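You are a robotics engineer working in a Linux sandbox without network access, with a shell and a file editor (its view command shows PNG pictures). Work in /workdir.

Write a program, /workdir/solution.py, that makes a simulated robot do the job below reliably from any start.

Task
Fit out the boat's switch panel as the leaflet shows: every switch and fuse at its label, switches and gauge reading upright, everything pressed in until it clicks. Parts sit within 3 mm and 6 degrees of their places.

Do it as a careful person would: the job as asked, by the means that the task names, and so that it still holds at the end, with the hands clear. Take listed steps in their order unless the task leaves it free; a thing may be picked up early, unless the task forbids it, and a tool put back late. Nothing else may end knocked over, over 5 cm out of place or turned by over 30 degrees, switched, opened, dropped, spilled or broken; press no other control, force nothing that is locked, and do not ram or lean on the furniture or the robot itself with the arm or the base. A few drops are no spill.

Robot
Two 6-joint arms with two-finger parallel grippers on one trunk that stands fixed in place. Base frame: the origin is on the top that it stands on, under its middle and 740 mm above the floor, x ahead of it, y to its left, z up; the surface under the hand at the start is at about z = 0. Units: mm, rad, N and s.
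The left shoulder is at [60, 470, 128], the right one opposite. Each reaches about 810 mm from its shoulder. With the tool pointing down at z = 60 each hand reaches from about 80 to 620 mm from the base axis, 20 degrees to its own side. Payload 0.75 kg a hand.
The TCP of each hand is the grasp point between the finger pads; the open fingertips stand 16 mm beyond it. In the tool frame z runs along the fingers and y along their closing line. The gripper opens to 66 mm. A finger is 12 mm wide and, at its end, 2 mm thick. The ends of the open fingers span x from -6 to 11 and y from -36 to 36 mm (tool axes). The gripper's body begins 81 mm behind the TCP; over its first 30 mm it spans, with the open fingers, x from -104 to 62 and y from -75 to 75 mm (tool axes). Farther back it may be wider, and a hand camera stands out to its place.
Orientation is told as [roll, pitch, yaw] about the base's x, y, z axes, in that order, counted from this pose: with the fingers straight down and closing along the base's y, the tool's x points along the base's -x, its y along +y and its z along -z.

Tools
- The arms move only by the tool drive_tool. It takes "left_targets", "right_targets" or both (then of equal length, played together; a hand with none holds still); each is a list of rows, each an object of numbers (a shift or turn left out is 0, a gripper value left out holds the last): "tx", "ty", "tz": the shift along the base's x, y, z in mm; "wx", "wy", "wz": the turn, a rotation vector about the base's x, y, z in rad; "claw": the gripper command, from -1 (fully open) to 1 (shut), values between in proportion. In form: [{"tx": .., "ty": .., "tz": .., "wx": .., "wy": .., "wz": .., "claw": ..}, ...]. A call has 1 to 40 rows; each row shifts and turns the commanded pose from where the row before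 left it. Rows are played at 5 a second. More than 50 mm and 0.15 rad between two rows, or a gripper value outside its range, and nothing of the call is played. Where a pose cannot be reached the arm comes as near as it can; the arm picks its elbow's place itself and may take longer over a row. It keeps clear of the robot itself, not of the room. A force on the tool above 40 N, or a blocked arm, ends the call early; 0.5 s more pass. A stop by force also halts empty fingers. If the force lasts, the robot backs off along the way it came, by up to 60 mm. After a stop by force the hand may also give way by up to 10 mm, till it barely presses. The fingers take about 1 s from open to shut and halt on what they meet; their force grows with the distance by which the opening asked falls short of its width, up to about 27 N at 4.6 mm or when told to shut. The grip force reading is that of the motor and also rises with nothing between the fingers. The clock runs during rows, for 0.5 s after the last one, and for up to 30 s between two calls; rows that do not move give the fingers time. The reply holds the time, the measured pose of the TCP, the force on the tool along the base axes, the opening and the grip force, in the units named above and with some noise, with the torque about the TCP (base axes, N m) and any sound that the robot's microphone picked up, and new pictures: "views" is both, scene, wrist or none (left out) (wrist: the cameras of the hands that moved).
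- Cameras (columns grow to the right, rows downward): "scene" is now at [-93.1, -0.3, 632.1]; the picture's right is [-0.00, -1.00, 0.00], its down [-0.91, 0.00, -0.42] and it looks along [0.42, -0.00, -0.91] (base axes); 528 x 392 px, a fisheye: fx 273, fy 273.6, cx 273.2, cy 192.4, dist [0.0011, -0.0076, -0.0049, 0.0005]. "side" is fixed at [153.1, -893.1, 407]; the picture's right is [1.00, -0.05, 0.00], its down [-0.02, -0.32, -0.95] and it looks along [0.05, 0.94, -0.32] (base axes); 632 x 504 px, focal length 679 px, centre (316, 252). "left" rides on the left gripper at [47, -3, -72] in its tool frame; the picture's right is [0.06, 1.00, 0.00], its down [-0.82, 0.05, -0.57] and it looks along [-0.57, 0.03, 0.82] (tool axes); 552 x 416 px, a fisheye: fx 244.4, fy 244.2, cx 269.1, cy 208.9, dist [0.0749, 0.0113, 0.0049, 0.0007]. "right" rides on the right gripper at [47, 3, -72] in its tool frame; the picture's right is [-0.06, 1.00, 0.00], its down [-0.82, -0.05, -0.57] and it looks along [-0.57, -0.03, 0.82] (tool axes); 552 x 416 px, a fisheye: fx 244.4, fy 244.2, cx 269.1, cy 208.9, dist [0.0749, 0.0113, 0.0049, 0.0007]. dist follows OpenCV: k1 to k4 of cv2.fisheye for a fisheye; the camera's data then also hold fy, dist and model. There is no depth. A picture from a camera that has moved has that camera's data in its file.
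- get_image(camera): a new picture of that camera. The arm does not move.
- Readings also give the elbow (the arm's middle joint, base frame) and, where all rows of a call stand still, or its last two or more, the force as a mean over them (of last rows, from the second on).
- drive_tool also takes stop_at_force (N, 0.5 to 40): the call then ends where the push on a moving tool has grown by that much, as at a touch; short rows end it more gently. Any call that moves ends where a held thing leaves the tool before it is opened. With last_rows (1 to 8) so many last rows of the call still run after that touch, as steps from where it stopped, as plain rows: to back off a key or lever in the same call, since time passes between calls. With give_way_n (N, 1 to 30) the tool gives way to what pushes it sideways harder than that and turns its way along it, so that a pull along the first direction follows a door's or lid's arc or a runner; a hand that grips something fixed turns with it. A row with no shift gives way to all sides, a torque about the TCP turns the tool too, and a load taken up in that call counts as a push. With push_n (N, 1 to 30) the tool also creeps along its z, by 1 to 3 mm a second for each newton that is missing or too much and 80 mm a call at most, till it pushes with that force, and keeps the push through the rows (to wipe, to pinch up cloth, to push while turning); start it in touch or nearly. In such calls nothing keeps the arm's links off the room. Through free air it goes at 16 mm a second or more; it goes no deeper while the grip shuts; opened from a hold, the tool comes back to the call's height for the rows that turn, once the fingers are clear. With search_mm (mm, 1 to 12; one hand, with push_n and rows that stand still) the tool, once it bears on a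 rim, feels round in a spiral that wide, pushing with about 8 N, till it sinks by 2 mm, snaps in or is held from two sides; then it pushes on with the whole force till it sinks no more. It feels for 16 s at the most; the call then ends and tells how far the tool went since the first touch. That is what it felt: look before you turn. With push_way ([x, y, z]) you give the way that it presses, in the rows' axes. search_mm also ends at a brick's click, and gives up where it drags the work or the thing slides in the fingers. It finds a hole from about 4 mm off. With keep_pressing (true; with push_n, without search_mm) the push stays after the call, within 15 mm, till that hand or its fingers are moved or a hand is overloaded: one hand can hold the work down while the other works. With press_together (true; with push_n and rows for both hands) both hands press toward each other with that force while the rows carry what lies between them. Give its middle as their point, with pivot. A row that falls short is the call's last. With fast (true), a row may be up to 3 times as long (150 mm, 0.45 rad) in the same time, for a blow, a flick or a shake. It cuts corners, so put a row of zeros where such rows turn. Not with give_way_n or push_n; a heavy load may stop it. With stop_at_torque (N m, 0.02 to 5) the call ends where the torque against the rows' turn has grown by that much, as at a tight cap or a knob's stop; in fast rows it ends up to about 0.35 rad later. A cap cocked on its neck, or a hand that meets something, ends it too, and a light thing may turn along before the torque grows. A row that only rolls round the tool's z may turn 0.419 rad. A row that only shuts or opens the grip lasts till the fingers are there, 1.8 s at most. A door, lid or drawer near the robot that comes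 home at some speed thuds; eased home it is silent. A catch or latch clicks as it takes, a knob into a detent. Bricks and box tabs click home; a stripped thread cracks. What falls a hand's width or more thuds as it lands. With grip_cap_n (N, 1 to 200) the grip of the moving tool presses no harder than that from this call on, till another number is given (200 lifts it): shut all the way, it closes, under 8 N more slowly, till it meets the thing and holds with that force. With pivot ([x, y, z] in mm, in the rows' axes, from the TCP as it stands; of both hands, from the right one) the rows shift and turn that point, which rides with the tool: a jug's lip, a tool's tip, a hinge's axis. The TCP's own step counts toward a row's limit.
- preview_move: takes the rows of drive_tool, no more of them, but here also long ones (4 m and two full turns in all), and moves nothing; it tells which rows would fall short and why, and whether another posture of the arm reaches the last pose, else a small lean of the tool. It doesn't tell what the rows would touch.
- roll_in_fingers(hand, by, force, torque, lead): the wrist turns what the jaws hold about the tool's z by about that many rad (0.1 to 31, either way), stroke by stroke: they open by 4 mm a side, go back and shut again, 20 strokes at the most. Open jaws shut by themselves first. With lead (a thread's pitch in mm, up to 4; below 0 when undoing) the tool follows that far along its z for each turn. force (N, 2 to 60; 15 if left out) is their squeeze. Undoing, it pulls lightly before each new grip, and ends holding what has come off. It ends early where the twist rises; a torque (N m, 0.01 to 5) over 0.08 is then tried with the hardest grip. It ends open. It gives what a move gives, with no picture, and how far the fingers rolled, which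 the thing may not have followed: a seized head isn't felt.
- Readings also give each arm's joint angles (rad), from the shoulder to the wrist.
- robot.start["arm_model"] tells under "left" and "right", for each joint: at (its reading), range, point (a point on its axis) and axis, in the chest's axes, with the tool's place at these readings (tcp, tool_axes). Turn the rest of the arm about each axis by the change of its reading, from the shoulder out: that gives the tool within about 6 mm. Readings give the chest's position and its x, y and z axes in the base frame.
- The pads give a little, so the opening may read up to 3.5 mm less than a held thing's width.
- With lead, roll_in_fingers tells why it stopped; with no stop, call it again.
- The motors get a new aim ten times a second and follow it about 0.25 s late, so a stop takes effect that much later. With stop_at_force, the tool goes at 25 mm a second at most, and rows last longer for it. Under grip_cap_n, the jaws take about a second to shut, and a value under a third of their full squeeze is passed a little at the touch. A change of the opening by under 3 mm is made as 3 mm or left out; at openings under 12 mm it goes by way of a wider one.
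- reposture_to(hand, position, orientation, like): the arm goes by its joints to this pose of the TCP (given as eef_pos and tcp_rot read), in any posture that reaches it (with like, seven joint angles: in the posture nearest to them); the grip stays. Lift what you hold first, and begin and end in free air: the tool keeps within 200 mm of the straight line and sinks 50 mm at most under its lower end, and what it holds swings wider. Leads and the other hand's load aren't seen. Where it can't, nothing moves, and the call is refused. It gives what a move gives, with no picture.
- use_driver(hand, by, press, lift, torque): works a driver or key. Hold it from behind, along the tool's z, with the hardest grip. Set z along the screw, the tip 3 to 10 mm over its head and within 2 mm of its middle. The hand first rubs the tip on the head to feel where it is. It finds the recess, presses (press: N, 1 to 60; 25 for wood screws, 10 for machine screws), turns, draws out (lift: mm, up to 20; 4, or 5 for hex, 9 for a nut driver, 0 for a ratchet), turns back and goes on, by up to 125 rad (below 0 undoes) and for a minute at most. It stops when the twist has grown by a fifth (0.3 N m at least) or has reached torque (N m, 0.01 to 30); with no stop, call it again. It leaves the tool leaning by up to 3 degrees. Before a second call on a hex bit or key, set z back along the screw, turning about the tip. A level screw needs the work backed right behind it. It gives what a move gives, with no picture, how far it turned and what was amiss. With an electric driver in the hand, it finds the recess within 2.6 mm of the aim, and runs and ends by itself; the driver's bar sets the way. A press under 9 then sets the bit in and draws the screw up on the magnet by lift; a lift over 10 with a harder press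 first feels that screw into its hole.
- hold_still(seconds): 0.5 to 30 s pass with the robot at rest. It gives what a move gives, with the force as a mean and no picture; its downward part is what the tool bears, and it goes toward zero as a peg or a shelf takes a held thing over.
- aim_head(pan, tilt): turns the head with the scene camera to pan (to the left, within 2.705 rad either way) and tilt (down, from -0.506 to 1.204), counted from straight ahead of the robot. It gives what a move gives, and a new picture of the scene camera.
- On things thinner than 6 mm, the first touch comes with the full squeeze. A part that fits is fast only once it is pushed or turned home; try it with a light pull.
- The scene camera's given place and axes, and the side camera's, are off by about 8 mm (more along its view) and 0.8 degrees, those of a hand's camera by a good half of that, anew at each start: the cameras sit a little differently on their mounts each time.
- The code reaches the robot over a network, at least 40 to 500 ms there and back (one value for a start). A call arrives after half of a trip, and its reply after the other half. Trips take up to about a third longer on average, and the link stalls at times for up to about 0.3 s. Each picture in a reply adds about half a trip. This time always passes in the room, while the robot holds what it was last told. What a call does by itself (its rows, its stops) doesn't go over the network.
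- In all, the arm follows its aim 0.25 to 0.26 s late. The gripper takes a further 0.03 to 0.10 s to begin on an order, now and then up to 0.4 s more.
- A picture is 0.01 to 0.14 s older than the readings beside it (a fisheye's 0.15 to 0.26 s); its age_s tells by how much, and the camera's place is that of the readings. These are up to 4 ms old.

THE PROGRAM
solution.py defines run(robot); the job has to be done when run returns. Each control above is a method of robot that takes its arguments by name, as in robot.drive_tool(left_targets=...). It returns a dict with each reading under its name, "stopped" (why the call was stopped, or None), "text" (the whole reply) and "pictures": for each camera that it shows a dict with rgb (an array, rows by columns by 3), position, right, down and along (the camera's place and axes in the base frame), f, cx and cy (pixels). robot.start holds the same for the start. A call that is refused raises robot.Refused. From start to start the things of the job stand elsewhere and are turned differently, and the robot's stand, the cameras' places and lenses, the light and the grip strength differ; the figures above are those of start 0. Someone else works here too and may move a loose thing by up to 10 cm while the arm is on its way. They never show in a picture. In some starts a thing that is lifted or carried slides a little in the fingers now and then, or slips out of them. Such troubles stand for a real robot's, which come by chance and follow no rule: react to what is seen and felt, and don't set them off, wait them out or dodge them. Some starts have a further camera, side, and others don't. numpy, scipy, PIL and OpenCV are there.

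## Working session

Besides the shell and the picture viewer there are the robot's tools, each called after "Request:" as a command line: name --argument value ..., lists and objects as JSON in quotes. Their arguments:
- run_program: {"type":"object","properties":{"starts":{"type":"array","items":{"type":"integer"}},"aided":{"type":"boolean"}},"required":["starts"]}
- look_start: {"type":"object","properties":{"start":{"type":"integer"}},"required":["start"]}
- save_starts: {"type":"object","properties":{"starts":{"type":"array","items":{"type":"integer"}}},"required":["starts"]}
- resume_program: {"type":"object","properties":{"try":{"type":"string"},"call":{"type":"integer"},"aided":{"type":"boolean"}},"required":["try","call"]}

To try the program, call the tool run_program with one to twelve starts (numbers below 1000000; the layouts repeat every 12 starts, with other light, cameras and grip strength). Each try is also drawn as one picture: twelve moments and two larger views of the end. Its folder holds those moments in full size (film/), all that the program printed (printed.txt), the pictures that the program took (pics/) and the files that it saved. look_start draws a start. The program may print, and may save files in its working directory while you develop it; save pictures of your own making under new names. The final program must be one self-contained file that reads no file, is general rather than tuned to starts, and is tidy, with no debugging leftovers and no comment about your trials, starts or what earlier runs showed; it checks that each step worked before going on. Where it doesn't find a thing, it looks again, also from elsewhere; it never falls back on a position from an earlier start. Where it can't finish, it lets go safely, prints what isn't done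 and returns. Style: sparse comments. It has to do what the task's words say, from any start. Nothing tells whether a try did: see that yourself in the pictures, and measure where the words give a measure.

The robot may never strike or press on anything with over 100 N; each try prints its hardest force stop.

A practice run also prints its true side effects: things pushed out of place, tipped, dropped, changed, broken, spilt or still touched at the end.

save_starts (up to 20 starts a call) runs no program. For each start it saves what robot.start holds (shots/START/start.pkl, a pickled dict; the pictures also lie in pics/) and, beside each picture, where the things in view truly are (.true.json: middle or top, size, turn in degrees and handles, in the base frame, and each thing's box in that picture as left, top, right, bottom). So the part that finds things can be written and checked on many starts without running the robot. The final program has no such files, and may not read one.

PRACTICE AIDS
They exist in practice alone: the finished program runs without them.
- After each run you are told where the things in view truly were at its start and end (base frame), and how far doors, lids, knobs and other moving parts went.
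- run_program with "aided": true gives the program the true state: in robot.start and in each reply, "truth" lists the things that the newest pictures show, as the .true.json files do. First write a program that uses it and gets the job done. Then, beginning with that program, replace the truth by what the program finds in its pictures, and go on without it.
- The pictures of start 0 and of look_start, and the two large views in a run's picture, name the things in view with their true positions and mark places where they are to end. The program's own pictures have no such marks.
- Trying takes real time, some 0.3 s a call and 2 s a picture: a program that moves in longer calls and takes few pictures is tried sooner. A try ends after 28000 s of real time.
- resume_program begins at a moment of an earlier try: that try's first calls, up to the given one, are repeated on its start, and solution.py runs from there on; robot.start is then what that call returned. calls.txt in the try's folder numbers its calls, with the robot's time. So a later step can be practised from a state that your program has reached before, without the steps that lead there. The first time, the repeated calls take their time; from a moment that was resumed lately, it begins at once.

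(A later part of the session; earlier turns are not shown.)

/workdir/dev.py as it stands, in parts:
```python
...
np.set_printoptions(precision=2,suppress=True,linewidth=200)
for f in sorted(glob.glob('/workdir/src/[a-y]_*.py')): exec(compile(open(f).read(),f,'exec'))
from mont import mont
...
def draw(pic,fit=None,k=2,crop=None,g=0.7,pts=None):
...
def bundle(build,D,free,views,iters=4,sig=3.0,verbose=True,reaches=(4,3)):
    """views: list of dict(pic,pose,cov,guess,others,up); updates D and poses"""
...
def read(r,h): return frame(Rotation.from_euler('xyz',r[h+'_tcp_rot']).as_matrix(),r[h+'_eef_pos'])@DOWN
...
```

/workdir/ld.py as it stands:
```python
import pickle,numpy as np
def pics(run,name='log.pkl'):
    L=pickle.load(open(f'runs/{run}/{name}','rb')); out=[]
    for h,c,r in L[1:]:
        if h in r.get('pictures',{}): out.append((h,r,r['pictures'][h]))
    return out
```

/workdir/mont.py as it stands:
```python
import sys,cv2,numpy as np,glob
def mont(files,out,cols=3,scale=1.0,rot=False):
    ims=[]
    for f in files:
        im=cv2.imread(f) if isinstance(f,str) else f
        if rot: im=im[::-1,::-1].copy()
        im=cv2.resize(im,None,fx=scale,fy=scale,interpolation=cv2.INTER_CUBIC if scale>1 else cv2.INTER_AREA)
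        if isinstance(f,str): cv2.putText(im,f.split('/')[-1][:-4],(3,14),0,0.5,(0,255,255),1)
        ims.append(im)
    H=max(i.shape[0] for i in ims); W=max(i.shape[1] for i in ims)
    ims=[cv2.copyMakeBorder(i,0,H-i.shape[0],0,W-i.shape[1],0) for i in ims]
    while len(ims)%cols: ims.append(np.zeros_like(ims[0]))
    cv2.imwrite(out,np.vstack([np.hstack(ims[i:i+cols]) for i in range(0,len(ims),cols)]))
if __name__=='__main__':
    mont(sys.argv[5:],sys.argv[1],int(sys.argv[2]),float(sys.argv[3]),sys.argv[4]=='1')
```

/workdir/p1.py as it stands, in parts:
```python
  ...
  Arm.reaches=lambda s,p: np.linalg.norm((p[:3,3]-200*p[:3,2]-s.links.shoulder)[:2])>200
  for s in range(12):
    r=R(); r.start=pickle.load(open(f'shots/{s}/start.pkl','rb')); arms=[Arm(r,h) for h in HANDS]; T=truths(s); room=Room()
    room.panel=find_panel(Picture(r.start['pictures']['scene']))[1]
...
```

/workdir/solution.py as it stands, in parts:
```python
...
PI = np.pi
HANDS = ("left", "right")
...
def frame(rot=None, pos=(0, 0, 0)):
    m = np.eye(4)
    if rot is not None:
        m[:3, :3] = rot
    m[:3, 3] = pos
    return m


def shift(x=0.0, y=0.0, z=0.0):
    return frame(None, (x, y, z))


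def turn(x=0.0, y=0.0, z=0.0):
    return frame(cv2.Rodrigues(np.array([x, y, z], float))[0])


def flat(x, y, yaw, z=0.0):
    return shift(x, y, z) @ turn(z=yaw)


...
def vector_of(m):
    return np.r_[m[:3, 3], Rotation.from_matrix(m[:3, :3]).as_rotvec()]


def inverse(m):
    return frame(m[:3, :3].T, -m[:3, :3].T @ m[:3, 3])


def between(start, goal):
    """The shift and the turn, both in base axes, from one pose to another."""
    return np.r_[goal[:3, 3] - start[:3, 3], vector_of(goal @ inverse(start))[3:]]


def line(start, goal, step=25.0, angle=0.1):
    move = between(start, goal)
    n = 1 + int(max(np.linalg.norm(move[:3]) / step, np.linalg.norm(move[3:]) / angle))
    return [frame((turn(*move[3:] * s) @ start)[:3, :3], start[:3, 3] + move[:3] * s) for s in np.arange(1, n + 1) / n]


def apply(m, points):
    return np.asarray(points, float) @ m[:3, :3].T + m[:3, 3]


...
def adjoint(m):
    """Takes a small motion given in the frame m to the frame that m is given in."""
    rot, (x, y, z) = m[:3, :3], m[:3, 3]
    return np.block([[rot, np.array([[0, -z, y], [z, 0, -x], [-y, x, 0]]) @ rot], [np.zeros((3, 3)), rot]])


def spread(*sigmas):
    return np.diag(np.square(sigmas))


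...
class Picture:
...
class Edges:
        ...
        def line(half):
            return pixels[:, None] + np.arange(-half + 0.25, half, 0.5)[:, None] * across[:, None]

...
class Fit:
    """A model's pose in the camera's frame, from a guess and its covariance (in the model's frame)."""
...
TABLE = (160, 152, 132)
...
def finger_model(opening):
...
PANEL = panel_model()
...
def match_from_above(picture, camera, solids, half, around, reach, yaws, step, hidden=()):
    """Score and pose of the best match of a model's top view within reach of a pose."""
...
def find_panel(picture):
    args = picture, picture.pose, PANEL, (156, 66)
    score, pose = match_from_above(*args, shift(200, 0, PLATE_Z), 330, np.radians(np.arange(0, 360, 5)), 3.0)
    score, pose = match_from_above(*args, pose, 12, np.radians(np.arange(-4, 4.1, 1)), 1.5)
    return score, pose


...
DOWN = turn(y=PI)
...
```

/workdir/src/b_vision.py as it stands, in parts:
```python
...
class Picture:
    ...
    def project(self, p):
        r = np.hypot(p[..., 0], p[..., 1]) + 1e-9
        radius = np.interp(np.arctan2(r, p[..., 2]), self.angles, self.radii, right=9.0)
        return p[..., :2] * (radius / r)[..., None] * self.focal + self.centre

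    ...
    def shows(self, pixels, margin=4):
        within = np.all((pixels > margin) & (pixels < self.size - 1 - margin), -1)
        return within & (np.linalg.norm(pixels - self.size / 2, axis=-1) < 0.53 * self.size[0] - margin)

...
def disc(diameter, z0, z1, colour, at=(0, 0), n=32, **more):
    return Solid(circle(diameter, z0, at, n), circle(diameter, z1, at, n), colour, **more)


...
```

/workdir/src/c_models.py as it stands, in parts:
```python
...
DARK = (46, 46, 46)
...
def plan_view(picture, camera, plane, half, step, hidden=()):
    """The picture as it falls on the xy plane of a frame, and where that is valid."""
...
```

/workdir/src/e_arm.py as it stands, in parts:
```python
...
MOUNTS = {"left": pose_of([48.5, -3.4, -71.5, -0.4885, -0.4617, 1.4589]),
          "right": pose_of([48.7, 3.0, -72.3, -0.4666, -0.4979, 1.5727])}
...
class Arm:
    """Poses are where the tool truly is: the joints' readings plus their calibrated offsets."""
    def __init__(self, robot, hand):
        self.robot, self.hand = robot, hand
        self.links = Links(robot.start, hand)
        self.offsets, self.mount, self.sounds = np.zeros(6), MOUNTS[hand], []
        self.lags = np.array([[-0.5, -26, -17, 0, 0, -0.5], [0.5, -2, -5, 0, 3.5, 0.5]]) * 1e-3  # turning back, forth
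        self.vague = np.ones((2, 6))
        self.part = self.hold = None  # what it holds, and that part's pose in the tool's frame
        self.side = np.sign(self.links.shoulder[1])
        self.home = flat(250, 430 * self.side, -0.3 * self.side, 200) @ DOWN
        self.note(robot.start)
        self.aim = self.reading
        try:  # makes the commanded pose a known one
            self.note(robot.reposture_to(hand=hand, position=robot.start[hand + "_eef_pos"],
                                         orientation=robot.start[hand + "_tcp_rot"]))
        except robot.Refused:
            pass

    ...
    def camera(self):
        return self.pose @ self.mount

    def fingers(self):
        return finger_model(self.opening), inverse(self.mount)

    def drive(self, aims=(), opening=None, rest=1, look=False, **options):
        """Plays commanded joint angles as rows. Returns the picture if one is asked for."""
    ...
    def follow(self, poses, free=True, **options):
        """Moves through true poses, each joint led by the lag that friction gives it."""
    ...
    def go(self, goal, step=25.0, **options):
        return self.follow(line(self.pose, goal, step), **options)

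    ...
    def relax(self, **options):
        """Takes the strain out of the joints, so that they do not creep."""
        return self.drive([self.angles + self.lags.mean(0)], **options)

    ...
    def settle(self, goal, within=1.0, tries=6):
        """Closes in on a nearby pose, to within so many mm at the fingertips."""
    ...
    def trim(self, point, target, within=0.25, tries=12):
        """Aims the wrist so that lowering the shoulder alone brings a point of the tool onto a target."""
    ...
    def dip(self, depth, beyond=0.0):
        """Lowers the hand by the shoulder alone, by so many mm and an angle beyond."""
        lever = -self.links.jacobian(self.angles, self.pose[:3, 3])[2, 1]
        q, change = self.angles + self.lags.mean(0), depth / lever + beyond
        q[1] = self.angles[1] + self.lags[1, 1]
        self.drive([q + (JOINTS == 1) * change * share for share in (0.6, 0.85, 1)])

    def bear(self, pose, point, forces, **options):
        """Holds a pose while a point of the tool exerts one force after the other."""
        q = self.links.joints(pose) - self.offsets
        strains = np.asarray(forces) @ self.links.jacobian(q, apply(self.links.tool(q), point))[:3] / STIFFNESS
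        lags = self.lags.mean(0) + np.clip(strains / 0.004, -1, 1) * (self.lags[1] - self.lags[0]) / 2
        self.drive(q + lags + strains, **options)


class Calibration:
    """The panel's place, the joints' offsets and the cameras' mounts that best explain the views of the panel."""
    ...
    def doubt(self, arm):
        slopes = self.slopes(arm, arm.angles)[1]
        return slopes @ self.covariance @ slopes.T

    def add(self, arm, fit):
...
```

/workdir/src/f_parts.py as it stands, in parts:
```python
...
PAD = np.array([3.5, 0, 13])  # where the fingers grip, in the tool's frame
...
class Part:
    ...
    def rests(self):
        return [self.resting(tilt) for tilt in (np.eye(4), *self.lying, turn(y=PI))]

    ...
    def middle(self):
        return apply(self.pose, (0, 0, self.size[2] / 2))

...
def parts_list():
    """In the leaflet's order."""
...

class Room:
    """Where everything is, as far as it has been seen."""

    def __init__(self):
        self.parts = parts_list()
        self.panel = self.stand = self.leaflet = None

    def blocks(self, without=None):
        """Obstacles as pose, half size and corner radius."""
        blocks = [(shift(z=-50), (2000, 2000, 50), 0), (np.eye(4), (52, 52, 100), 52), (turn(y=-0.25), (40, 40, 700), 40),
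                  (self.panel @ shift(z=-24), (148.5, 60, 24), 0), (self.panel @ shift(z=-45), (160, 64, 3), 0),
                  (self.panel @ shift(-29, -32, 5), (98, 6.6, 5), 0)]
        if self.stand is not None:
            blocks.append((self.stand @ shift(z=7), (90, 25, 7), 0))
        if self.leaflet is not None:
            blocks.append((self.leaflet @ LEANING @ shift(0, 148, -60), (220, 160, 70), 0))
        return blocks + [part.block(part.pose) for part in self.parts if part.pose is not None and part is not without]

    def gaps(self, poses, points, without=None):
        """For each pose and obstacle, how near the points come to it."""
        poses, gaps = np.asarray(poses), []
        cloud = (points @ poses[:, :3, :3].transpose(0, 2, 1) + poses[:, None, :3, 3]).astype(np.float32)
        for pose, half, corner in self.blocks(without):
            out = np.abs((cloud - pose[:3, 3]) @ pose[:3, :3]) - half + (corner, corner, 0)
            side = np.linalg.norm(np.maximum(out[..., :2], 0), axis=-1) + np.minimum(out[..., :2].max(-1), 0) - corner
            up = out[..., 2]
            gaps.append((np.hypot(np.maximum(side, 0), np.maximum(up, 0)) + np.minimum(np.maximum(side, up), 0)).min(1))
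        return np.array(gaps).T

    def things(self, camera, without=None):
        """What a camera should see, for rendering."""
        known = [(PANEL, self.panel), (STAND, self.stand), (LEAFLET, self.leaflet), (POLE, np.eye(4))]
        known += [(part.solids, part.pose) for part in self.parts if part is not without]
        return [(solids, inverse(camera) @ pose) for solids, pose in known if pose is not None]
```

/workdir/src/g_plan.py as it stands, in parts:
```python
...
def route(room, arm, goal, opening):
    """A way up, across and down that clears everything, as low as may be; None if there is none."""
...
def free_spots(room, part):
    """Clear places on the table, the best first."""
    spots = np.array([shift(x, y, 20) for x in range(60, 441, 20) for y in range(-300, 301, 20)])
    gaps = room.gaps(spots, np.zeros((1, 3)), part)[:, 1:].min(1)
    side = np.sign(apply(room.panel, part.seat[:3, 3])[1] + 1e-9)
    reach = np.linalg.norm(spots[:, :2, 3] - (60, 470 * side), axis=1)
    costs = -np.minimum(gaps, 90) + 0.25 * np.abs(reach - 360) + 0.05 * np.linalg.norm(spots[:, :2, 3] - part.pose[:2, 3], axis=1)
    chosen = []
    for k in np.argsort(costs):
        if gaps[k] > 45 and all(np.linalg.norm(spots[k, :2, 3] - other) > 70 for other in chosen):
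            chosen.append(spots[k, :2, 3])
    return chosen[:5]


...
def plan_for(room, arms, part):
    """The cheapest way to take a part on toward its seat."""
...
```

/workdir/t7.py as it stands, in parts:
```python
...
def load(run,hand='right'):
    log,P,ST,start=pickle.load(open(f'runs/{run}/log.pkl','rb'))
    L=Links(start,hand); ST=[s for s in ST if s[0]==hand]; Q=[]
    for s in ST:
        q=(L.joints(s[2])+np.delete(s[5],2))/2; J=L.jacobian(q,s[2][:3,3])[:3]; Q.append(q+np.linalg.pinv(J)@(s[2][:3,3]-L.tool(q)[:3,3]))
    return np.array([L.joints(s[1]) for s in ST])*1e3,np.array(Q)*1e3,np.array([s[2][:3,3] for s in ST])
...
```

```bash
cd /workdir && python3 - <<'E'
p='/workdir/src/f_parts.py'; s=open(p).read()
old=s[s.index("        poses, gaps = np.asarray"):s.index("    def things(")]
s=s.replace(old,'''        poses, blocks = np.asarray(poses), self.blocks(without)
        cloud = points @ poses[:, :3, :3].transpose(0, 2, 1) + poses[:, None, :3, 3]
        low, high, gaps = cloud.min(0), cloud.max(0), np.full((len(poses), len(blocks)), float(limit))
        for k, (pose, half, corner) in enumerate(blocks):
            extent = np.abs(pose[:3, :3]) @ half + limit
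            near = np.all((low < pose[:3, 3] + extent) & (high > pose[:3, 3] - extent), 1)
            if near.any():
                out = np.abs((cloud[:, near] - pose[:3, 3]) @ pose[:3, :3]) - half + (corner, corner, 0)
                side = corner_distance(out[..., 0], out[..., 1]) - corner
                gaps[:, k] = np.minimum(corner_distance(side, out[..., 2]).min(1), limit)
        return gaps

''')
s=s.replace("def gaps(self, poses, points, without=None):","def gaps(self, poses, points, without=None, limit=16):")
s=s.replace("class Room:",'''def corner_distance(a, b):
    return np.hypot(np.maximum(a, 0), np.maximum(b, 0)) + np.minimum(np.maximum(a, b), 0)


class Room:''')
s=s.replace('''    def __init__(self):
        self.parts = parts_list()''','''    def __init__(self, shoulders):
        self.parts, self.shoulders = parts_list(), shoulders''')
s=s.replace('''        if self.stand is not None:
            blocks''','''        blocks += [(shift(x, y), (86, 86, 210), 86) for x, y, _ in self.shoulders]
        if self.stand is not None:
            blocks''')
open(p,'w').write(s)
p='/workdir/src/g_plan.py'; s=open(p).read()
s=s.replace("np.zeros((1, 3)), part)[:, 1:]","np.zeros((1, 3)), part, 90)[:, 1:]").replace("-np.minimum(gaps, 90) +","-gaps +")
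open(p,'w').write(s)
E
cat > src/j_job.py <<'E'


# ---------------------------------------------------------------- the job

class Trouble(Exception):
    """A step has not worked out."""


class Job:
    def __init__(self, robot):
        self.robot = robot
        self.arms = [Arm(robot, hand) for hand in HANDS]
        self.room = Room([arm.links.shoulder for arm in self.arms])
        self.eyes = Eyes(robot, self.room, self.arms)

    def check(self, arm):
        if arm.part and arm.opening < arm.width - max(2, 0.15 * arm.width):
            part, arm.part = arm.part, None
            raise Trouble(f"the {part.name} has slipped out")
        if arm.reply["stopped"]:
            raise Trouble(f"the {arm.hand} arm was stopped: {arm.reply['stopped']}")

    def travel(self, arm, goal, opening=None, look=False):
        for other in self.arms:
            if other is not arm and np.linalg.norm(between(other.pose, other.home)[:3]) > 40:
                self.travel(other, other.home)
        way = route(self.room, arm, goal, opening or 0)
        if way is None:
            raise Trouble(f"no clear way for the {arm.hand} arm")
        picture = arm.follow(way, opening=opening, rest=2, look=look)
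        self.check(arm)
        return picture

    def prepare(self):
        for arm in self.arms:
            self.eyes.fit_mount(arm, arm.go(arm.home, opening=66, rest=3, look=True))
        self.eyes.survey()
        x, y = self.room.panel[:2, 3]
        views = ((0, 190, 140, -1.57, 0, -0.3), (-50, 110, 115, -0.4, 0.15, -0.2), (30, 80, 125, -2.4, -0.15, 0),
                 (-20, 20, 120, 0, 0, 0.1), (0, 90, 115, -1.5, 0, 0.1))
        for arm in self.arms:
            for dx, dy, z, yaw, roll, pitch in views:
                pose = flat(x + dx, y + arm.side * dy, arm.side * yaw, z) @ turn(roll, pitch) @ DOWN
                try:
                    self.eyes.fit_panel(arm, self.travel(arm, pose, look=True))
                except Trouble:
                    log("view skipped")  #D
                    continue
        self.eyes.survey()

    def plan(self, part):
        plan = plan_for(self.room, self.arms, part)
        if plan is None:
            raise Trouble(f"no grip for the {part.name}")
        log("plan", plan.arm.hand, round(np.degrees(plan.grip.angle)), round(plan.grip.slant, 1), plan.opening, plan.to_seat)  #D
        return plan

    def take(self, part):
        plan, height = self.plan(part), 55
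        for look in range(6):
            arm, before = plan.arm, part.pose
            self.travel(arm, shift(z=height) @ part.pose @ plan.grip.pose, plan.opening)
            if height < 30:
                arm.settle(shift(z=height) @ part.pose @ plan.grip.pose, 2.0)
            if not self.eyes.inspect(arm, arm.relax(look=True), part):
                raise Trouble(f"the {part.name} is not where it was")
            moved = between(before, part.pose)
            if height < 30 and np.linalg.norm(moved[:3]) < 4 and np.linalg.norm(moved[3:]) < 0.15:
                break
            plan, height = self.plan(part), 22
        else:
            raise Trouble(f"the {part.name} is not seen twice in one place")
        grasp = part.pose @ plan.grip.pose
        arm.go(shift(z=1) @ grasp, 5)
        self.check(arm)
        miss = arm.settle(grasp, 1.0)
        self.check(arm)
        arm.relax(opening=0, rest=6)
        log("grip", arm.opening, miss, vector_of(inverse(grasp) @ arm.pose) * DEG)  #D
        if abs(arm.opening + 1.2 - plan.grip.width) > 2.5:
            raise Trouble(f"the fingers have missed the {part.name}")
        arm.part, arm.width, arm.hold = part, arm.opening, centred(inverse(arm.pose) @ part.pose, plan.grip)
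        picture = arm.go(shift(z=32) @ arm.pose, 6, rest=2, look=True)
        self.check(arm)
        self.eyes.fit_held(arm, picture)
        return plan

    def let_go(self, arm):
        part, arm.part = arm.part, None
        if part:
            part.pose = arm.pose @ arm.hold
        arm.relax()
        arm.drive(opening=max(arm.opening + 8, 14), rest=5)
        return arm.go(shift(z=28) @ arm.pose, 6, rest=2, look=True)

    def set_down(self, arm, goal):
        part = arm.part
        self.travel(arm, shift(z=10) @ goal @ inverse(arm.hold))
        arm.settle(shift(z=4) @ goal @ inverse(arm.hold), 1.5)
        arm.dip(4, 0.008)
        self.eyes.inspect(arm, self.let_go(arm), part)

    def insert(self, plan):
        arm, part = plan.arm, plan.arm.part
        panel, place = self.room.panel, inverse(self.room.panel) @ plan.goal
        spin = turn(z=plan.grip.angle)
        fuse = isinstance(part, Fuse)

        def tool(height, lean=0.0, x=0.0, y=0.0):
            """The tool's pose with the part so high above its seat, leaning along the closing line."""
            return panel @ place @ spin @ shift(x, y - 7 * lean, height) @ turn(x=-lean) @ inverse(arm.hold @ spin)

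        def offset():
            return (inverse(panel @ place @ spin) @ arm.pose @ arm.hold)[:3, 3]

        def state(tag):  #D
            log(" ", tag, vector_of(inverse(panel @ place @ spin) @ arm.pose @ arm.hold @ spin) * DEG, round(arm.force[2]))  #D

        def push(*forces, lean=0.0):
            arm.bear(tool(offset()[2], lean), arm.hold[:3, 3], np.array(forces) @ (panel @ place @ spin)[:3, :3].T, rest=2)

        hover = part.depth + 4 + 14 * part.lean
        self.travel(arm, tool(hover + 12, part.lean))
        for x, y in ((0, 0), (0, 0), (0.7, 0), (-0.7, 0), (0, 0.7), (0, -0.7), (0, 0), (1.4, 0), (-1.4, 0)):
            arm.go(tool(hover + 4, part.lean), 6, free=False)
            arm.settle(tool(hover + 4, part.lean), 2.0)
            picture = arm.relax(look=True)
            self.check(arm)
            panel = self.eyes.fit_panel(arm, picture)
            self.eyes.fit_held(arm, picture)
            arm.go(tool(hover, part.lean, x, y), 3)
            arm.settle(tool(hover, part.lean, x, y), 1.4)
            arm.trim(arm.hold[:3, 3], (tool(part.depth - 1.5 * fuse, part.lean, x, y) @ arm.hold)[:3, 3])
            self.check(arm)
            state("hover")  #D
            heard = len(arm.sounds)
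            arm.dip(offset()[2] - part.depth, 0.008 if fuse else 0.012)
            state("dip")  #D
            for forces in ([(0, s * 20 * part.lean, -5) for s in (0.25, 0.5, 0.75, 1)], [(0, 0, -8)]):
                if offset()[2] > part.depth - 2.2:
                    push(*forces, lean=part.lean)
                    state("feel")  #D
            self.check(arm)
            if offset()[2] < part.depth - 2.2:
                break
        else:
            arm.go(tool(hover + 12), 6)
            raise Trouble(f"the {part.name} does not enter")
        if not fuse:
            height = offset()[2]
            arm.follow([tool(height + s * (2 - height), part.lean * max(0, 1 - 2 * s)) for s in np.linspace(0.1, 1, 8)], free=False)
            state("deep")  #D
        pushes = [(0, 0, 6), (0, 0, 10), (0, 0, 14), (7, 0, 14), (-7, 0, 14), (0, 0, 18), (0, 3, 18), (0, -3, 18), (9, 0, 18), (-9, 0, 18)]
        for x, y, force in pushes + [(0, 0, 22), (0, 0, 26)] * (not fuse):
            if arm.heard("snap", heard) or arm.reply["stopped"]:
                break
            push(*[(x * s, y * s, -force) for s in (np.linspace(0, 1, 5) if x or y else [1])])
            state(f"push {x} {y} {force}")  #D
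        picture = self.let_go(arm)
        part.seated = arm.heard("snap", heard)
        part.pose = self.room.panel @ place
        log("  seated", part.seated)  #D

    def fit(self, part):
        log("==", part.name)  #D
        for attempt in range(4):
            try:
                plan = self.take(part)
                if plan.to_seat:
                    self.insert(plan)
                    return
                self.set_down(plan.arm, plan.goal)
            except Trouble as trouble:
                print(trouble)
                for arm in self.arms:
                    if arm.pose[2, 3] < 100:
                        self.let_go(arm)
                    arm.part = None
                    self.travel(arm, arm.home)
                self.eyes.survey()


def centred(hold, grip):
    """A part's pose in the tool's frame, once the fingers have squared it up between them."""
    hold = turn(*np.cross(apply(hold, (-np.sin(grip.angle), np.cos(grip.angle), 0)) - hold[:3, 3], (0, 1, 0))) @ hold
    return shift(y=-apply(hold @ grip.pose, PAD)[1]) @ hold


def run(robot):
    job = Job(robot)
    job.prepare()
    for part in job.room.parts:
        job.fit(part)
    for arm in job.arms:
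        job.travel(arm, arm.home)
E
cat > stub_eyes.py <<'E'
def tname(p): return {'gauge':'volt gauge','outlet':'power outlet','dust cap':'rubber dust cap'}.get(p.name,p.name.replace('switch','rocker switch'))
class Eyes:
    def __init__(s,robot,room,arms): s.robot,s.room,s.arms,s.cal=robot,room,arms,None
    def fit_mount(s,arm,pic):
        g=inverse(MOUNTS[arm.hand]); A=adjoint(MOUNTS[arm.hand]); cov=A@spread(3.5,3.5,6,.006,.006,.006)@A.T
        arm.mount=inverse(max((Fit(pic,finger_model(arm.opening),g,cov,up=-g[:3,2],reaches=(20,10,5,3),start=shift(*d)@g) for d in [(0,0,0),(6,0,0),(-6,0,0),(0,6,0),(0,-6,0)]),key=lambda f:f.support).pose)
    def take(s,reply,only=None):
        for t in reply.get('truth',[]):
            X=flat(*t['centre'][:2],np.radians(t['yaw']),t['foot_top_z'][0])
            if t['name']=='fuse stand': s.room.stand=X
            if 'panel leaflet' in t['name']: s.room.leaflet=X@shift(y=-96.5)
            for p in s.room.parts:
                if tname(p)==t['name'] and not p.seated:
                    if t['tilt']<8: p.pose=X
                    else: p.pose=flat(*t['centre'][:2],np.radians(t['yaw'])); p.lies=True; print('TILTED',t); p.pose=p.pose@p.rests()[1]
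    def survey(s):
        r=s.robot.aim_head(pan=0,tilt=1.2); s.take(r); pic=Picture(r['pictures']['scene'])
        if s.cal is None: s.room.panel=find_panel(pic)[1]; s.cal=Calibration(s.arms,s.room.panel)
        keep('scene',None,None,r,'scene',s.room)
    def fit_panel(s,a,pic):
        cal=s.cal; o=[a.fingers(),*s.room.things(a.camera,a.part)[1:]]+([(a.part.solids,inverse(a.mount)@a.hold)] if a.part else []); D=cal.doubt(a); G=cal.panel
        if np.sqrt(np.trace(D[:3,:3]))>3: sc,G=match_from_above(pic,a.camera,PANEL,(156,66),G,40,np.radians(np.arange(-9,9.1,1.5)),2.0,o[:1]); f=Fit(pic,PANEL,inverse(a.camera)@G,spread(8,8,8,.05,.05,.03),o,reaches=(14,8,4,3))
        else: f=Fit(pic,PANEL,inverse(a.camera)@G,4*D+spread(.5,.5,.5,.003,.003,.003),o,reaches=(6,3))
        log('panel q %.2f sup %d'%(f.quality,f.support),vector_of(inverse(cal.panel)@a.camera@f.pose)*DEG)
        keep('panel',a,a.part,a.reply,a.hand,s.room)
        if f.quality>0.55 and f.support>80: cal.add(a,f); s.room.panel=cal.panel; return a.camera@f.pose
        return cal.panel
    def inspect(s,a,pic,part):
        old=part.pose; s.take(a.reply); X=part.pose
        if not any(t['name']==tname(part) for t in a.reply.get('truth',[])): return False
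        X=shift(1.5,0)@X; ups=[X]
        if X[2,2]<.9: ups=[flat(*part.middle()[:2],k*PI/8)@r for k in range(16) for r in part.rests()[1:2]]
        fits=[]
        for X in ups:
            A=adjoint(inverse(frame(X[:3,:3])))
            fits.append(Fit(pic,part.solids,inverse(a.camera)@X,A@spread(2,2,.4,.005,.005,.001 if part.round and X[2,2]>.9 else .06)@A.T,[a.fingers(),*s.room.things(a.camera,part)],inverse(a.camera)[:3,2],TABLE))
        f=max(fits,key=lambda f:f.support); log('pre q %.2f'%f.quality,vector_of(inverse(part.pose)@a.camera@f.pose)*DEG); part.pose=a.camera@f.pose
        keep('pre',a,part,a.reply,a.hand,s.room)
        return True
    def fit_held(s,a,pic):
        A=adjoint(inverse(a.hold)@shift(*PAD)); g=inverse(a.mount)@a.hold
        f=Fit(pic,a.part.solids,g,A@spread(1,.4,.4,.01,.02,.015)@A.T,[a.fingers(),*s.room.things(a.camera,a.part)],inverse(a.camera)[:3,2],TABLE); log('  hold q %.2f'%f.quality,vector_of(inverse(g)@f.pose)*DEG)
        a.hold=a.mount@f.pose; keep('held',a,a.part,a.reply,a.hand,s.room)
E
cat > debug.py <<'E'
import pickle,sys,time,traceback
np.set_printoptions(precision=1,suppress=True,linewidth=200)
DEG=np.array([1,1,1,57.3,57.3,57.3]); KEPT=[]
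def log(*a): print(*[('%.2f'%x if isinstance(x,float) else ' '.join(str(x).split())) for x in a],flush=True)
def keep(tag,a,part,reply,cam,room):
    if cam in reply['pictures']: KEPT.append(dict(tag=tag,cam=cam,time=reply['time'],pic=reply['pictures'][cam],truth=reply.get('truth'),part=part and part.name,tool=a and a.pose,mount=a and a.mount,opening=a and a.opening,hold=a.hold if a and a.part else None,panel=room.panel,stand=room.stand,leaflet=room.leaflet,poses={p.name:p.pose for p in room.parts}))
_note=Arm.note
def note(self,reply):
    _note(self,reply)
    if reply.get('heard'): log('   ***',reply['heard'],reply['time'])
    if reply.get('stopped'): log('   STOP',reply['stopped'],reply['time'])
Arm.note=note
_run=run
def run(robot):
    t0=time.process_time()
    with open('out.txt','w') as sys.stdout:
        try: _run(robot)
        except Exception: traceback.print_exc(file=sys.stdout); sys.__stdout__.write('CRASH\n')
        finally: pickle.dump(KEPT,open('log.pkl','wb')); print('cpu',round(time.process_time()-t0))
    sys.stdout=sys.__stdout__
E
python3 - <<'E'
p='/workdir/src/e_arm.py'; s=open(p).read()
s=s.replace("    def fingers(self):",'''    def heard(self, sound, since):
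        return any(sound in each for each in self.sounds[since:])

    def fingers(self):''').replace("self.part = self.hold = None  # what it holds, and that part's pose in the tool's frame","self.part = self.hold = self.width = None  # what it holds, that part's pose in the tool's frame, the gap")
open(p,'w').write(s)
E
cat > dev_head.txt <<'E'
E
sed -i "s#/workdir/src/\[a-y\]_\*.py#/workdir/src/[a-i]_*.py#" dev.py; cat src/[a-g]_*.py stub_eyes.py src/j_job.py debug.py > solution.py; sed -i 's/room=Room()/room=Room([a.links.shoulder for a in arms])/; s/range(12):/(0,1,3,5,8):/; s/>200/>160/' p1.py; OMP_NUM_THREADS=1 python3 p1.py; df -h /workdir | tail -1
```

```text
0 6s l0/0.0/14 l0/0.0/14 l0/0.0/14 l180/-0.3/14 l180/-0.4/14 r180/0.3/14 r180/0.1/14 r180/0.0/14 r180/0.0/14 r180/0.0/14 r150/0.0/14 r59/0.0/14 r239/0.0/14
1 4s l180/0.0/14 l0/0.0/14 l0/0.0/14 l0/0.2/14 l180/-0.4/14 r180/0.3/14 r180/0.1/14 r180/0.0/14 r180/0.0/14 r180/0.0/14 r165/0.0/14 r165/-0.1/14 r344/0.0/14
3 5s l0/0.0/14 l0/0.0/14 l0/0.0/14 l0/0.0/14 l0/0.1/14 r180/0.4/14 r180/0.3/14 r180/0.1/14 r180/0.0/14 r180/0.0/14 r210/0.0/14 r119/0.0/14 r45/0.0/14
5 5s l0/0.0/14 l0/0.0/14 l0/0.0/14 l0/0.0/14 l0/0.1/14 r180/0.4/14 r180/0.2/14 r180/0.0/14 r180/0.0/14 r180/0.0/14 r180/0.0/14 r210/-0.1/14 r135/0.0/14
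8 5s l0/0.0/14 l0/0.1/14 l0/0.0/14 l0/0.0/14 l0/0.1/14 r180/0.4/14 r180/0.2/14 r180/0.0/14 r180/0.0/14 r180/0.0/14 r195/0.0/14 r210/0.0/14 r180/0.0/14
/dev/vda        252G  2.4G   79G   3% /
```

Request:
run_program --starts '[0]' --aided true

```text
start 0: the program ran to its end; ended at 1253 s after 805 calls; force stops 2, the hardest at 49 N; side effects: none; picture: runs/024_start0/film.png
truly, at the start (base frame, mm): red rocker switch middle [89.0, 114.0, 18.0], turned -53.0 degrees; white rocker switch middle [100.0, 169.0, 18.0], turned -85.0 degrees; blue rocker switch middle [118.0, 238.0, 18.0], turned -56.0 degrees; green rocker switch middle [321.0, 84.0, 18.0], turned -105.0 degrees; yellow rocker switch middle [329.0, 135.0, 18.0], turned -108.0 degrees; orange fuse middle [214.0, -266.0, 17.0], turned -94.0 degrees; purple fuse middle [281.0, -271.0, 17.0], turned -94.0 degrees; red fuse middle [146.0, -262.0, 17.0], turned -94.0 degrees; yellow fuse middle [248.0, -269.0, 17.0], turned -94.0 degrees; blue fuse middle [180.0, -264.0, 17.0], turned -94.0 degrees; volt gauge middle [164.0, -344.0, 17.0], turned -104.0 degrees; power outlet middle [223.0, -339.0, 20.0], turned -101.0 degrees; rubber dust cap middle [336.0, -349.0, 12.0], turned -66.0 degrees; switch panel leaflet middle [488.0, -34.0, 133.0], turned -96.0 degrees; fuse stand middle [214.0, -266.0, 7.0], turned -4.0 degrees
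truly, at the end (base frame, mm): red rocker switch middle [225.0, 72.0, 46.0], turned -90.0 degrees; white rocker switch middle [225.0, 30.0, 46.0], turned -90.0 degrees; blue rocker switch middle [225.0, -12.0, 46.0], turned -90.0 degrees; green rocker switch middle [225.0, -54.0, 46.0], turned -90.0 degrees; yellow rocker switch middle [225.0, -96.0, 46.0], turned -90.0 degrees; orange fuse middle [183.0, 72.0, 59.0], turned -90.0 degrees; purple fuse middle [183.0, 30.0, 59.0], turned -90.0 degrees; red fuse middle [183.0, -12.0, 59.0], turned -91.0 degrees; yellow fuse middle [183.0, -54.0, 59.0], turned -90.0 degrees; blue fuse middle [183.0, -96.0, 59.0], turned -90.0 degrees; volt gauge middle [242.0, -151.0, 59.0], turned -73.0 degrees; power outlet middle [186.0, -148.0, 39.0], turned 2.0 degrees; rubber dust cap middle [186.0, -148.0, 62.0], turned 30.0 degrees; fuse stand middle [216.0, -265.0, 7.0], turned -4.0 degrees; motor rotor middle [235.0, -840.0, 50.0], turned -80.0 degrees
```

```bash
cd /workdir && cat runs/024_start0/out.txt | grep -v "^panel\|hold q\|^pre\|^plan" | cut -c1-110 | awk '/^==/{p++} p<=2||p>=11||/seated|STOP|==/'
```

```text
== red switch
grip 38.00 0.89 [ 0.1 -0.6 0.7 0.1 -0.3 0. ]
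 hover [ 0.9 0.6 25.3 0.2 -0.1 2.7] 0
 dip [ 0.5 -0.1 19.5 -0.2 0.8 2.4] 8
 feel [ 0.2 -0.8 12.5 -0.3 0.4 0.3] 5
 deep [ 0.5 -0.7 0.9 -0.2 0.1 0.3] 7
 push 0 0 6 [ 0.7 -0.5 0.7 -0.2 0. 0.3] 14
 push 0 0 10 [ 0.9 -0.1 0.6 0.2 -0.2 0.1] 17
*** snap 153.50
 push 0 0 14 [ 0.6 -0.4 -0.7 0.3 0. 0. ] 22
seated True
== white switch
grip 38.00 0.51 [-0.1 -0.2 -0.2 0.1 -0.2 -0.4]
 hover [ 0.5 0.6 26.9 0.2 0.3 0.1] 1
 dip [-0.1 -0.4 17.3 -0.2 1.2 -0. ] 0
 deep [ 0. -0.6 1.2 -0. 0.1 -0.1] 4
 push 0 0 6 [ 0. -0.6 1. -0. 0. -0.1] 10
 push 0 0 10 [ 0. -0.5 0.9 0.2 0. -0.1] 15
*** snap 235.30
 push 0 0 14 [ 0.6 -0. 0. 0.3 -0.1 -0.2] 16
seated True
== blue switch
seated True
== green switch
seated True
== yellow switch
seated True
== orange fuse
seated True
== purple fuse
seated True
== red fuse
seated True
== yellow fuse
seated True
== blue fuse
seated True
== gauge
grip 34.20 0.64 [-0.3 -0.6 -1.3 0.2 -0.1 0.2]
 hover [ 1.3 -0.2 28.7 -5.8 -0. 0.6] 0
 dip [ 0.4 -0.4 23.9 -6. 0.6 0.7] 10
 feel [ 0.1 1.4 23.5 -4.6 0.2 -1.1] 10
 feel [ 0.2 1.3 23.6 -5. 0.1 -0.6] 15
 hover [ 1.7 -2.3 30. -5.8 -0.4 -0.5] -2
 dip [ 0.5 -2.1 23.1 -5.9 0.7 -0.4] 8
 feel [-0.5 -0.7 22.5 -4.3 0.5 -1.8] 15
 feel [-1.3 -1.4 22. -5.3 0.4 -0.9] 17
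 hover [ 2. -1.4 30.3 -5.4 -0.4 -0.4] -2
 dip [ 1. -0.7 22.7 -5.4 0.7 -0.3] 6
 feel [ 0.3 -0.3 22.5 -4.2 0.1 -1.5] 15
 feel [ 0.6 -0.4 22.7 -5.2 0. -0.9] 17
 hover [ 0.8 -0.3 31. -5.7 -0.2 -0.1] 0
 dip [-1. -0.8 21.9 -5.9 1.2 -0. ] 10
 feel [-1.2 -0. 21.5 -4.7 0.6 -1.3] 13
 deep [ 4.9 -0.4 17.3 -0.4 -1.6 -0.3] 32
 push 0 0 6 [ 2.6 -0.4 17.2 -0.4 -0.8 0.3] 8
 push 0 0 10 [ 1. -0.7 16.3 -0.6 -0.3 0.4] 11
 push 0 0 14 [ 0.4 -0.6 16.1 -0.6 -0.1 0.4] 15
 push 7 0 14 [ 7.8 -0.9 15.5 -0.4 -1.8 0.3] 19
 push -7 0 14 [-11.3 0.7 7.8 -0.4 3. 0.7] 5
 push 0 0 18 [-9.5 0.9 5. -0.4 2. 0.8] 30
 push 0 3 18 [-8.1 1.8 3.1 1. 1.5 0.2] 28
 push 0 -3 18 [-7.2 -1.4 -2.8 -2.3 1.7 1.6] 19
STOP stopped in row 5 (right hand): the force on the tool passed its limit at 49 N (the readings are from afte
 push 9 0 18 [-6.6 -0.1 -4. -0.8 1.1 1.7] -1
seated False
== outlet
TILTED {'name': 'volt gauge', 'centre': [242.0, -152.0, 59.0], 'size': [36.0, 36.0, 34.0], 'yaw': -72.0, 'tilt
TILTED {'name': 'volt gauge', 'centre': [242.0, -152.0, 59.0], 'size': [36.0, 36.0, 34.0], 'yaw': -72.0, 'tilt
grip 35.00 1.28 [ 0.4 0.1 -2. 0.2 0.2 -0.5]
 hover [-1.5 1.4 41.7 -5.7 -0.2 -1. ] -3
 dip [ 0.1 -0.8 25.9 -8. -1.8 -1. ] -1
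 deep [ 0.5 -1.4 3.3 -0.2 0. -0.1] 5
 push 0 0 6 [ 0.7 -1.1 1.7 -0.2 -0.1 -0.1] 5
 push 0 0 10 [ 1. -0.7 0.1 -0.2 -0.2 -0.1] 12
 push 0 0 14 [ 1.1 -0.6 -0.2 0. -0.5 -0. ] 19
 push 7 0 14 [11.8 1.4 -2.8 1.2 -4.2 3.6] 12
 push -7 0 14 [ 5.5 -1.7 -2.3 -1.9 1.2 -3.9] 24
 push 0 0 18 [ 7.4 -0.5 -3. -0.3 -0.9 -1.2] 20
 push 0 3 18 [ 7.9 0.9 -3. 0.5 -1.7 0.9] 29
 push 0 -3 18 [ 7.1 0. -3. -0.2 -0.8 -0.9] 22
 push 9 0 18 [12.2 2.3 -2.1 2.3 -4.7 4.3] 22
STOP stopped in row 6 (right hand): the force on the tool passed its limit at 48 N (the readings are from afte
 push -9 0 18 [ 3.2 -1.9 -2.2 -2.3 2.2 -4.9] 25
seated False
== dust cap
TILTED {'name': 'volt gauge', 'centre': [242.0, -151.0, 59.0], 'size': [36.0, 36.0, 34.0], 'yaw': -73.0, 'tilt
TILTED {'name': 'volt gauge', 'centre': [242.0, -151.0, 59.0], 'size': [36.0, 36.0, 34.0], 'yaw': -73.0, 'tilt
grip 12.20 2.74 [-1.6 -2.3 1.3 0.2 -0.1 0.1]
 hover [ 0.2 0.5 12.9 -4.9 1.2 2.5] -1
 dip [ 0.5 -1. 5. -5.9 1.7 3. ] 6
 deep [-0.2 -1. 3.1 0.2 0. 0.6] 4
 push 0 0 6 [-0.2 -1.3 2.1 0. -0.1 0.5] 7
 push 0 0 10 [-0.2 -1.2 1.8 -0. -0.3 0.6] 13
 push 0 0 14 [-0.2 -1.2 1.6 -0.1 -0.3 0.6] 17
*** snap 1237.10
 push 7 0 14 [ 1.6 0.2 0.6 -0.9 -3.3 4. ] 24
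seated True
cpu 33
```

```bash
cd /workdir && awk '/^== gauge/{p=1} /^== dust/{p=0} p' runs/024_start0/out.txt | grep "^panel\|hold q\|^pre\|^plan\|dip\|==" | cut -c1-100; cat > g3.py <<'E'
from dev import *
K=pickle.load(open(sys.argv[1]+'/log.pkl','rb')); out=[]; parts={p.name:p for p in parts_list()}
for k in K:
    if k['part']==sys.argv[2] and k['tag'] in('held','pre'):
        pic=Picture(k['pic']); p=parts[k['part']]; cam=k['tool']@k['mount']; g=inverse(k['mount'])@k['hold'] if k['tag']=='held' else inverse(cam)@k['poses'][p.name]
        f=Fit(pic,p.solids,g,spread(*[.001]*3,*[1e-5]*3),[(finger_model(k['opening']),inverse(k['mount'])),(PANEL,inverse(cam)@k['panel'])],inverse(cam)[:3,2],TABLE,reaches=(3,))
        c=pic.project(apply(g,(0,0,p.size[2]/2))); w=int(p.size.max()*0.85*244/np.linalg.norm(g[:3,3])+14); out.append(cv2.resize(draw(pic,f,4,(*c,w),0.6),(500,500)))
mont(out[:int(sys.argv[3])],'v/a.png',3)
E
python3 g3.py runs/024_start0 gauge 6
```

```text
== gauge
plan right 150 0.00 49.50 True
pre q 0.37 [-1.7 3. 0. -0.1 -0.1 0. ]
plan right 150 0.00 49.50 True
pre q 0.26 [0.6 2.1 0.1 0. 0. 0. ]
hold q 0.17 [ 0.4 -0.3 -0. 0.2 0.2 -0. ]
panel q 0.83 sup 238 [ 0.3 0.1 -0.1 0. 0. 0. ]
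hold q 0.16 [ 0.3 -0.2 0. -0.2 -0.5 0. ]
 dip [ 0.4 -0.4 23.9 -6. 0.6 0.7] 10
panel q 0.82 sup 249 [ 0.3 0.1 0.1 -0. 0. -0. ]
hold q 0.13 [-0.4 0.2 0.1 0.1 0.2 -0. ]
 dip [ 0.5 -2.1 23.1 -5.9 0.7 -0.4] 8
panel q 0.83 sup 245 [ 0.1 -0. 0.2 0. 0. 0. ]
hold q 0.10 [-0.7 0.1 -0. -0. 0. 0. ]
 dip [ 1. -0.7 22.7 -5.4 0.7 -0.3] 6
panel q 0.84 sup 251 [ 0.2 0. 0.2 -0. -0. -0. ]
hold q 0.10 [-0.4 -0. -0. 0. 0. -0. ]
 dip [-1. -0.8 21.9 -5.9 1.2 -0. ] 10
== outlet
plan right 120 0.00 49.90 True
pre q 0.86 [-0.3 3. 0. 0.1 0. 0. ]
plan right 270 0.00 49.90 True
pre q 0.83 [-0.5 2.3 -0. -0.2 0. 0. ]
hold q 0.68 [-0.1 -0.2 0.4 -0.2 0.1 0. ]
panel q 0.79 sup 200 [ 0.2 0. -0.1 -0.2 -0. 0. ]
hold q 0.56 [-0.1 -0.4 -0.1 -0. -0.2 -0.1]
 dip [ 0.1 -0.8 25.9 -8. -1.8 -1. ] -1
```

View /workdir/v/a.png

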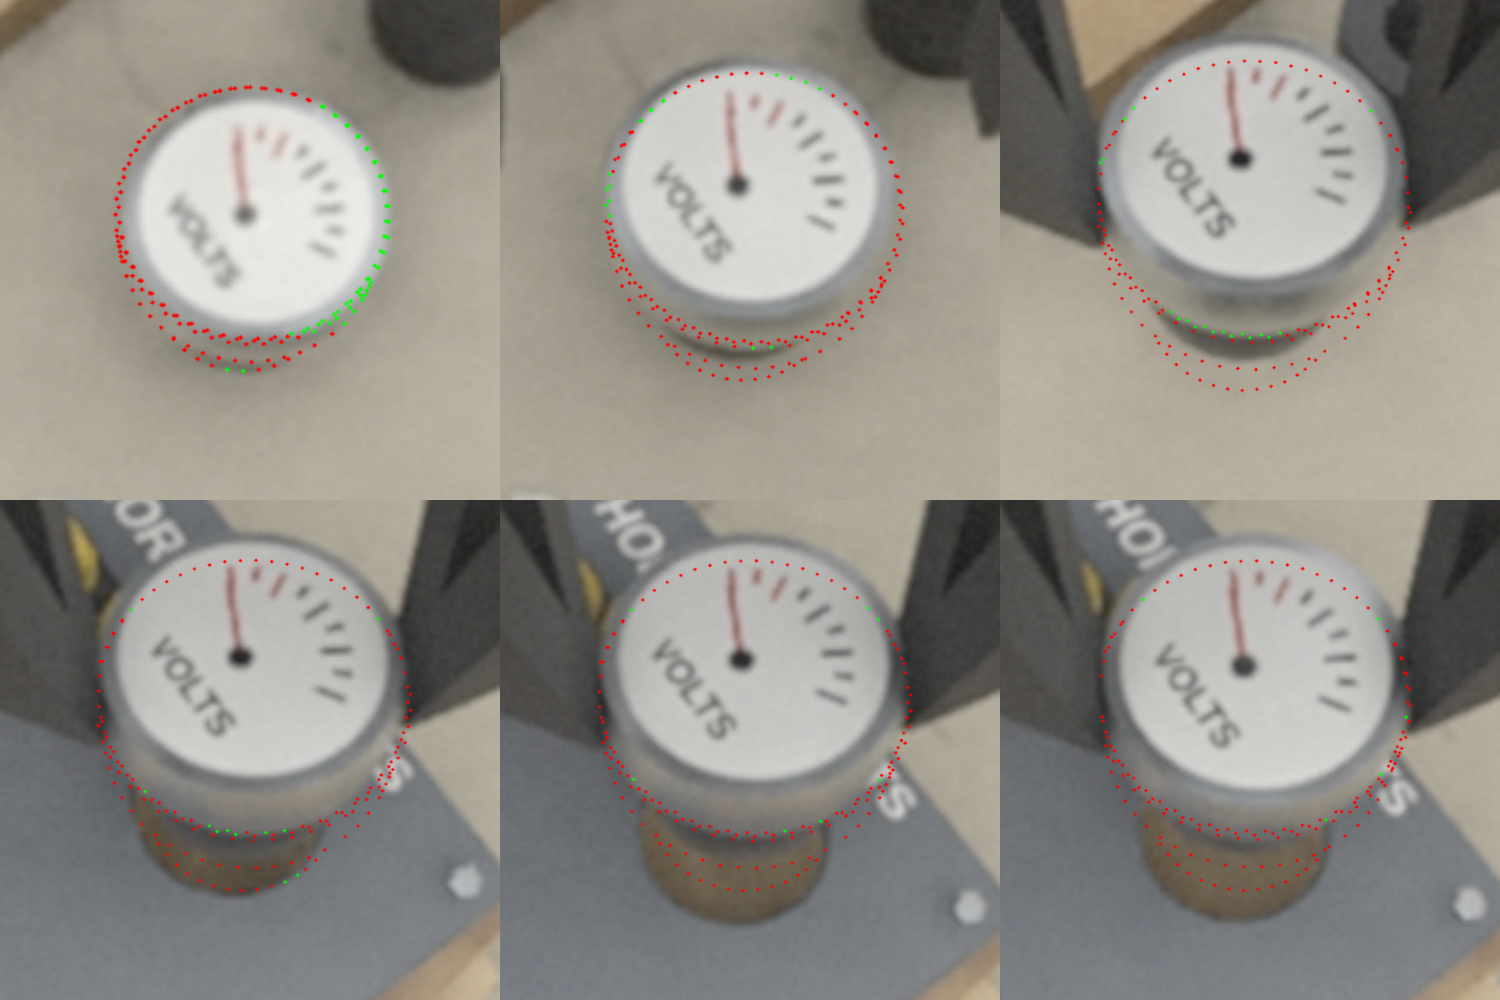

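```bash
cd /workdir && cat > g4.py <<'E'
from dev import *
K=pickle.load(open('runs/024_start0/log.pkl','rb')); V=[]
def build(D): return [disc(28.1,0,24,DARK,weight=0),disc(35.7,24,D['h']-0.1,(128,132,140),side=(150,145,135),weight=0),disc(D['d'],D['h']-0.1,D['h'],(205,205,203),n=48),disc(D['hub'],D['h'],D['h']+0.02,(60,60,60),n=12)]
D=dict(d=31.5,h=33.8,hub=3)
for k in K:
    T=[t for t in k['truth'] or [] if t['name']=='volt gauge']
    if k['cam']=='scene' or not T or T[0]['centre'][2]>18: continue
    t=T[0]; pic=Picture(k['pic']); cam=k['tool']@k['mount']; X=flat(*t['centre'][:2],np.radians(t['yaw'])); g=inverse(cam)@X
    if np.linalg.norm(g[:3,3])>190 or not pic.shows(pic.project(g[:3,3]),40): continue
    f=Fit(pic,build(D),g,spread(4,4,.3,.003,.003,1e-4),[(finger_model(k['opening']),inverse(k['mount']))],g[:3,2],TABLE,reaches=(14,8,4,3))
    if f.quality>.6: V.append(dict(pic=pic,pose=f.pose,guess=g,cov=spread(4,4,.3,.003,.003,1e-4),others=[(finger_model(k['opening']),inverse(k['mount']))],up=g[:3,2],ground=TABLE,tag=k['tag']))
print(len(V)); bundle(build,D,['d','hub'],V,3)
for v in V: print(v['tag'],'%.2f %.0f'%(v['fit'].quality,np.linalg.norm(v['pose'][:3,3])),vector_of(inverse(v['guess'])@v['pose'])*DEG)
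out=[]
for v in sorted(V,key=lambda v:np.linalg.norm(v['pose'][:3,3]))[:2]:
    im=plan_view(v['pic'],np.eye(4),v['pose']@shift(z=D['h']),(20,20),0.05)[0][::-1,:,::-1].clip(0,255).astype(np.uint8).copy()
    for i in range(0,801,100): cv2.line(im,(i,0),(i,12),(0,0,255)); cv2.line(im,(0,i),(12,i),(0,0,255))
    out.append(im)
mont(out,'v/a.png',2)
E
python3 g4.py
```

```text
1
0 q 0.731 rms 0.579 step 0.13
1 q 0.731 rms 0.564 step 0.11
2 q 0.807 rms 0.557 step 0.14
d=31.89(0.17) hub=3.00(3.00)
pre 0.81 178 [-0.83  4.3   0.08 -0.01 -0.01 -0.  ]
```

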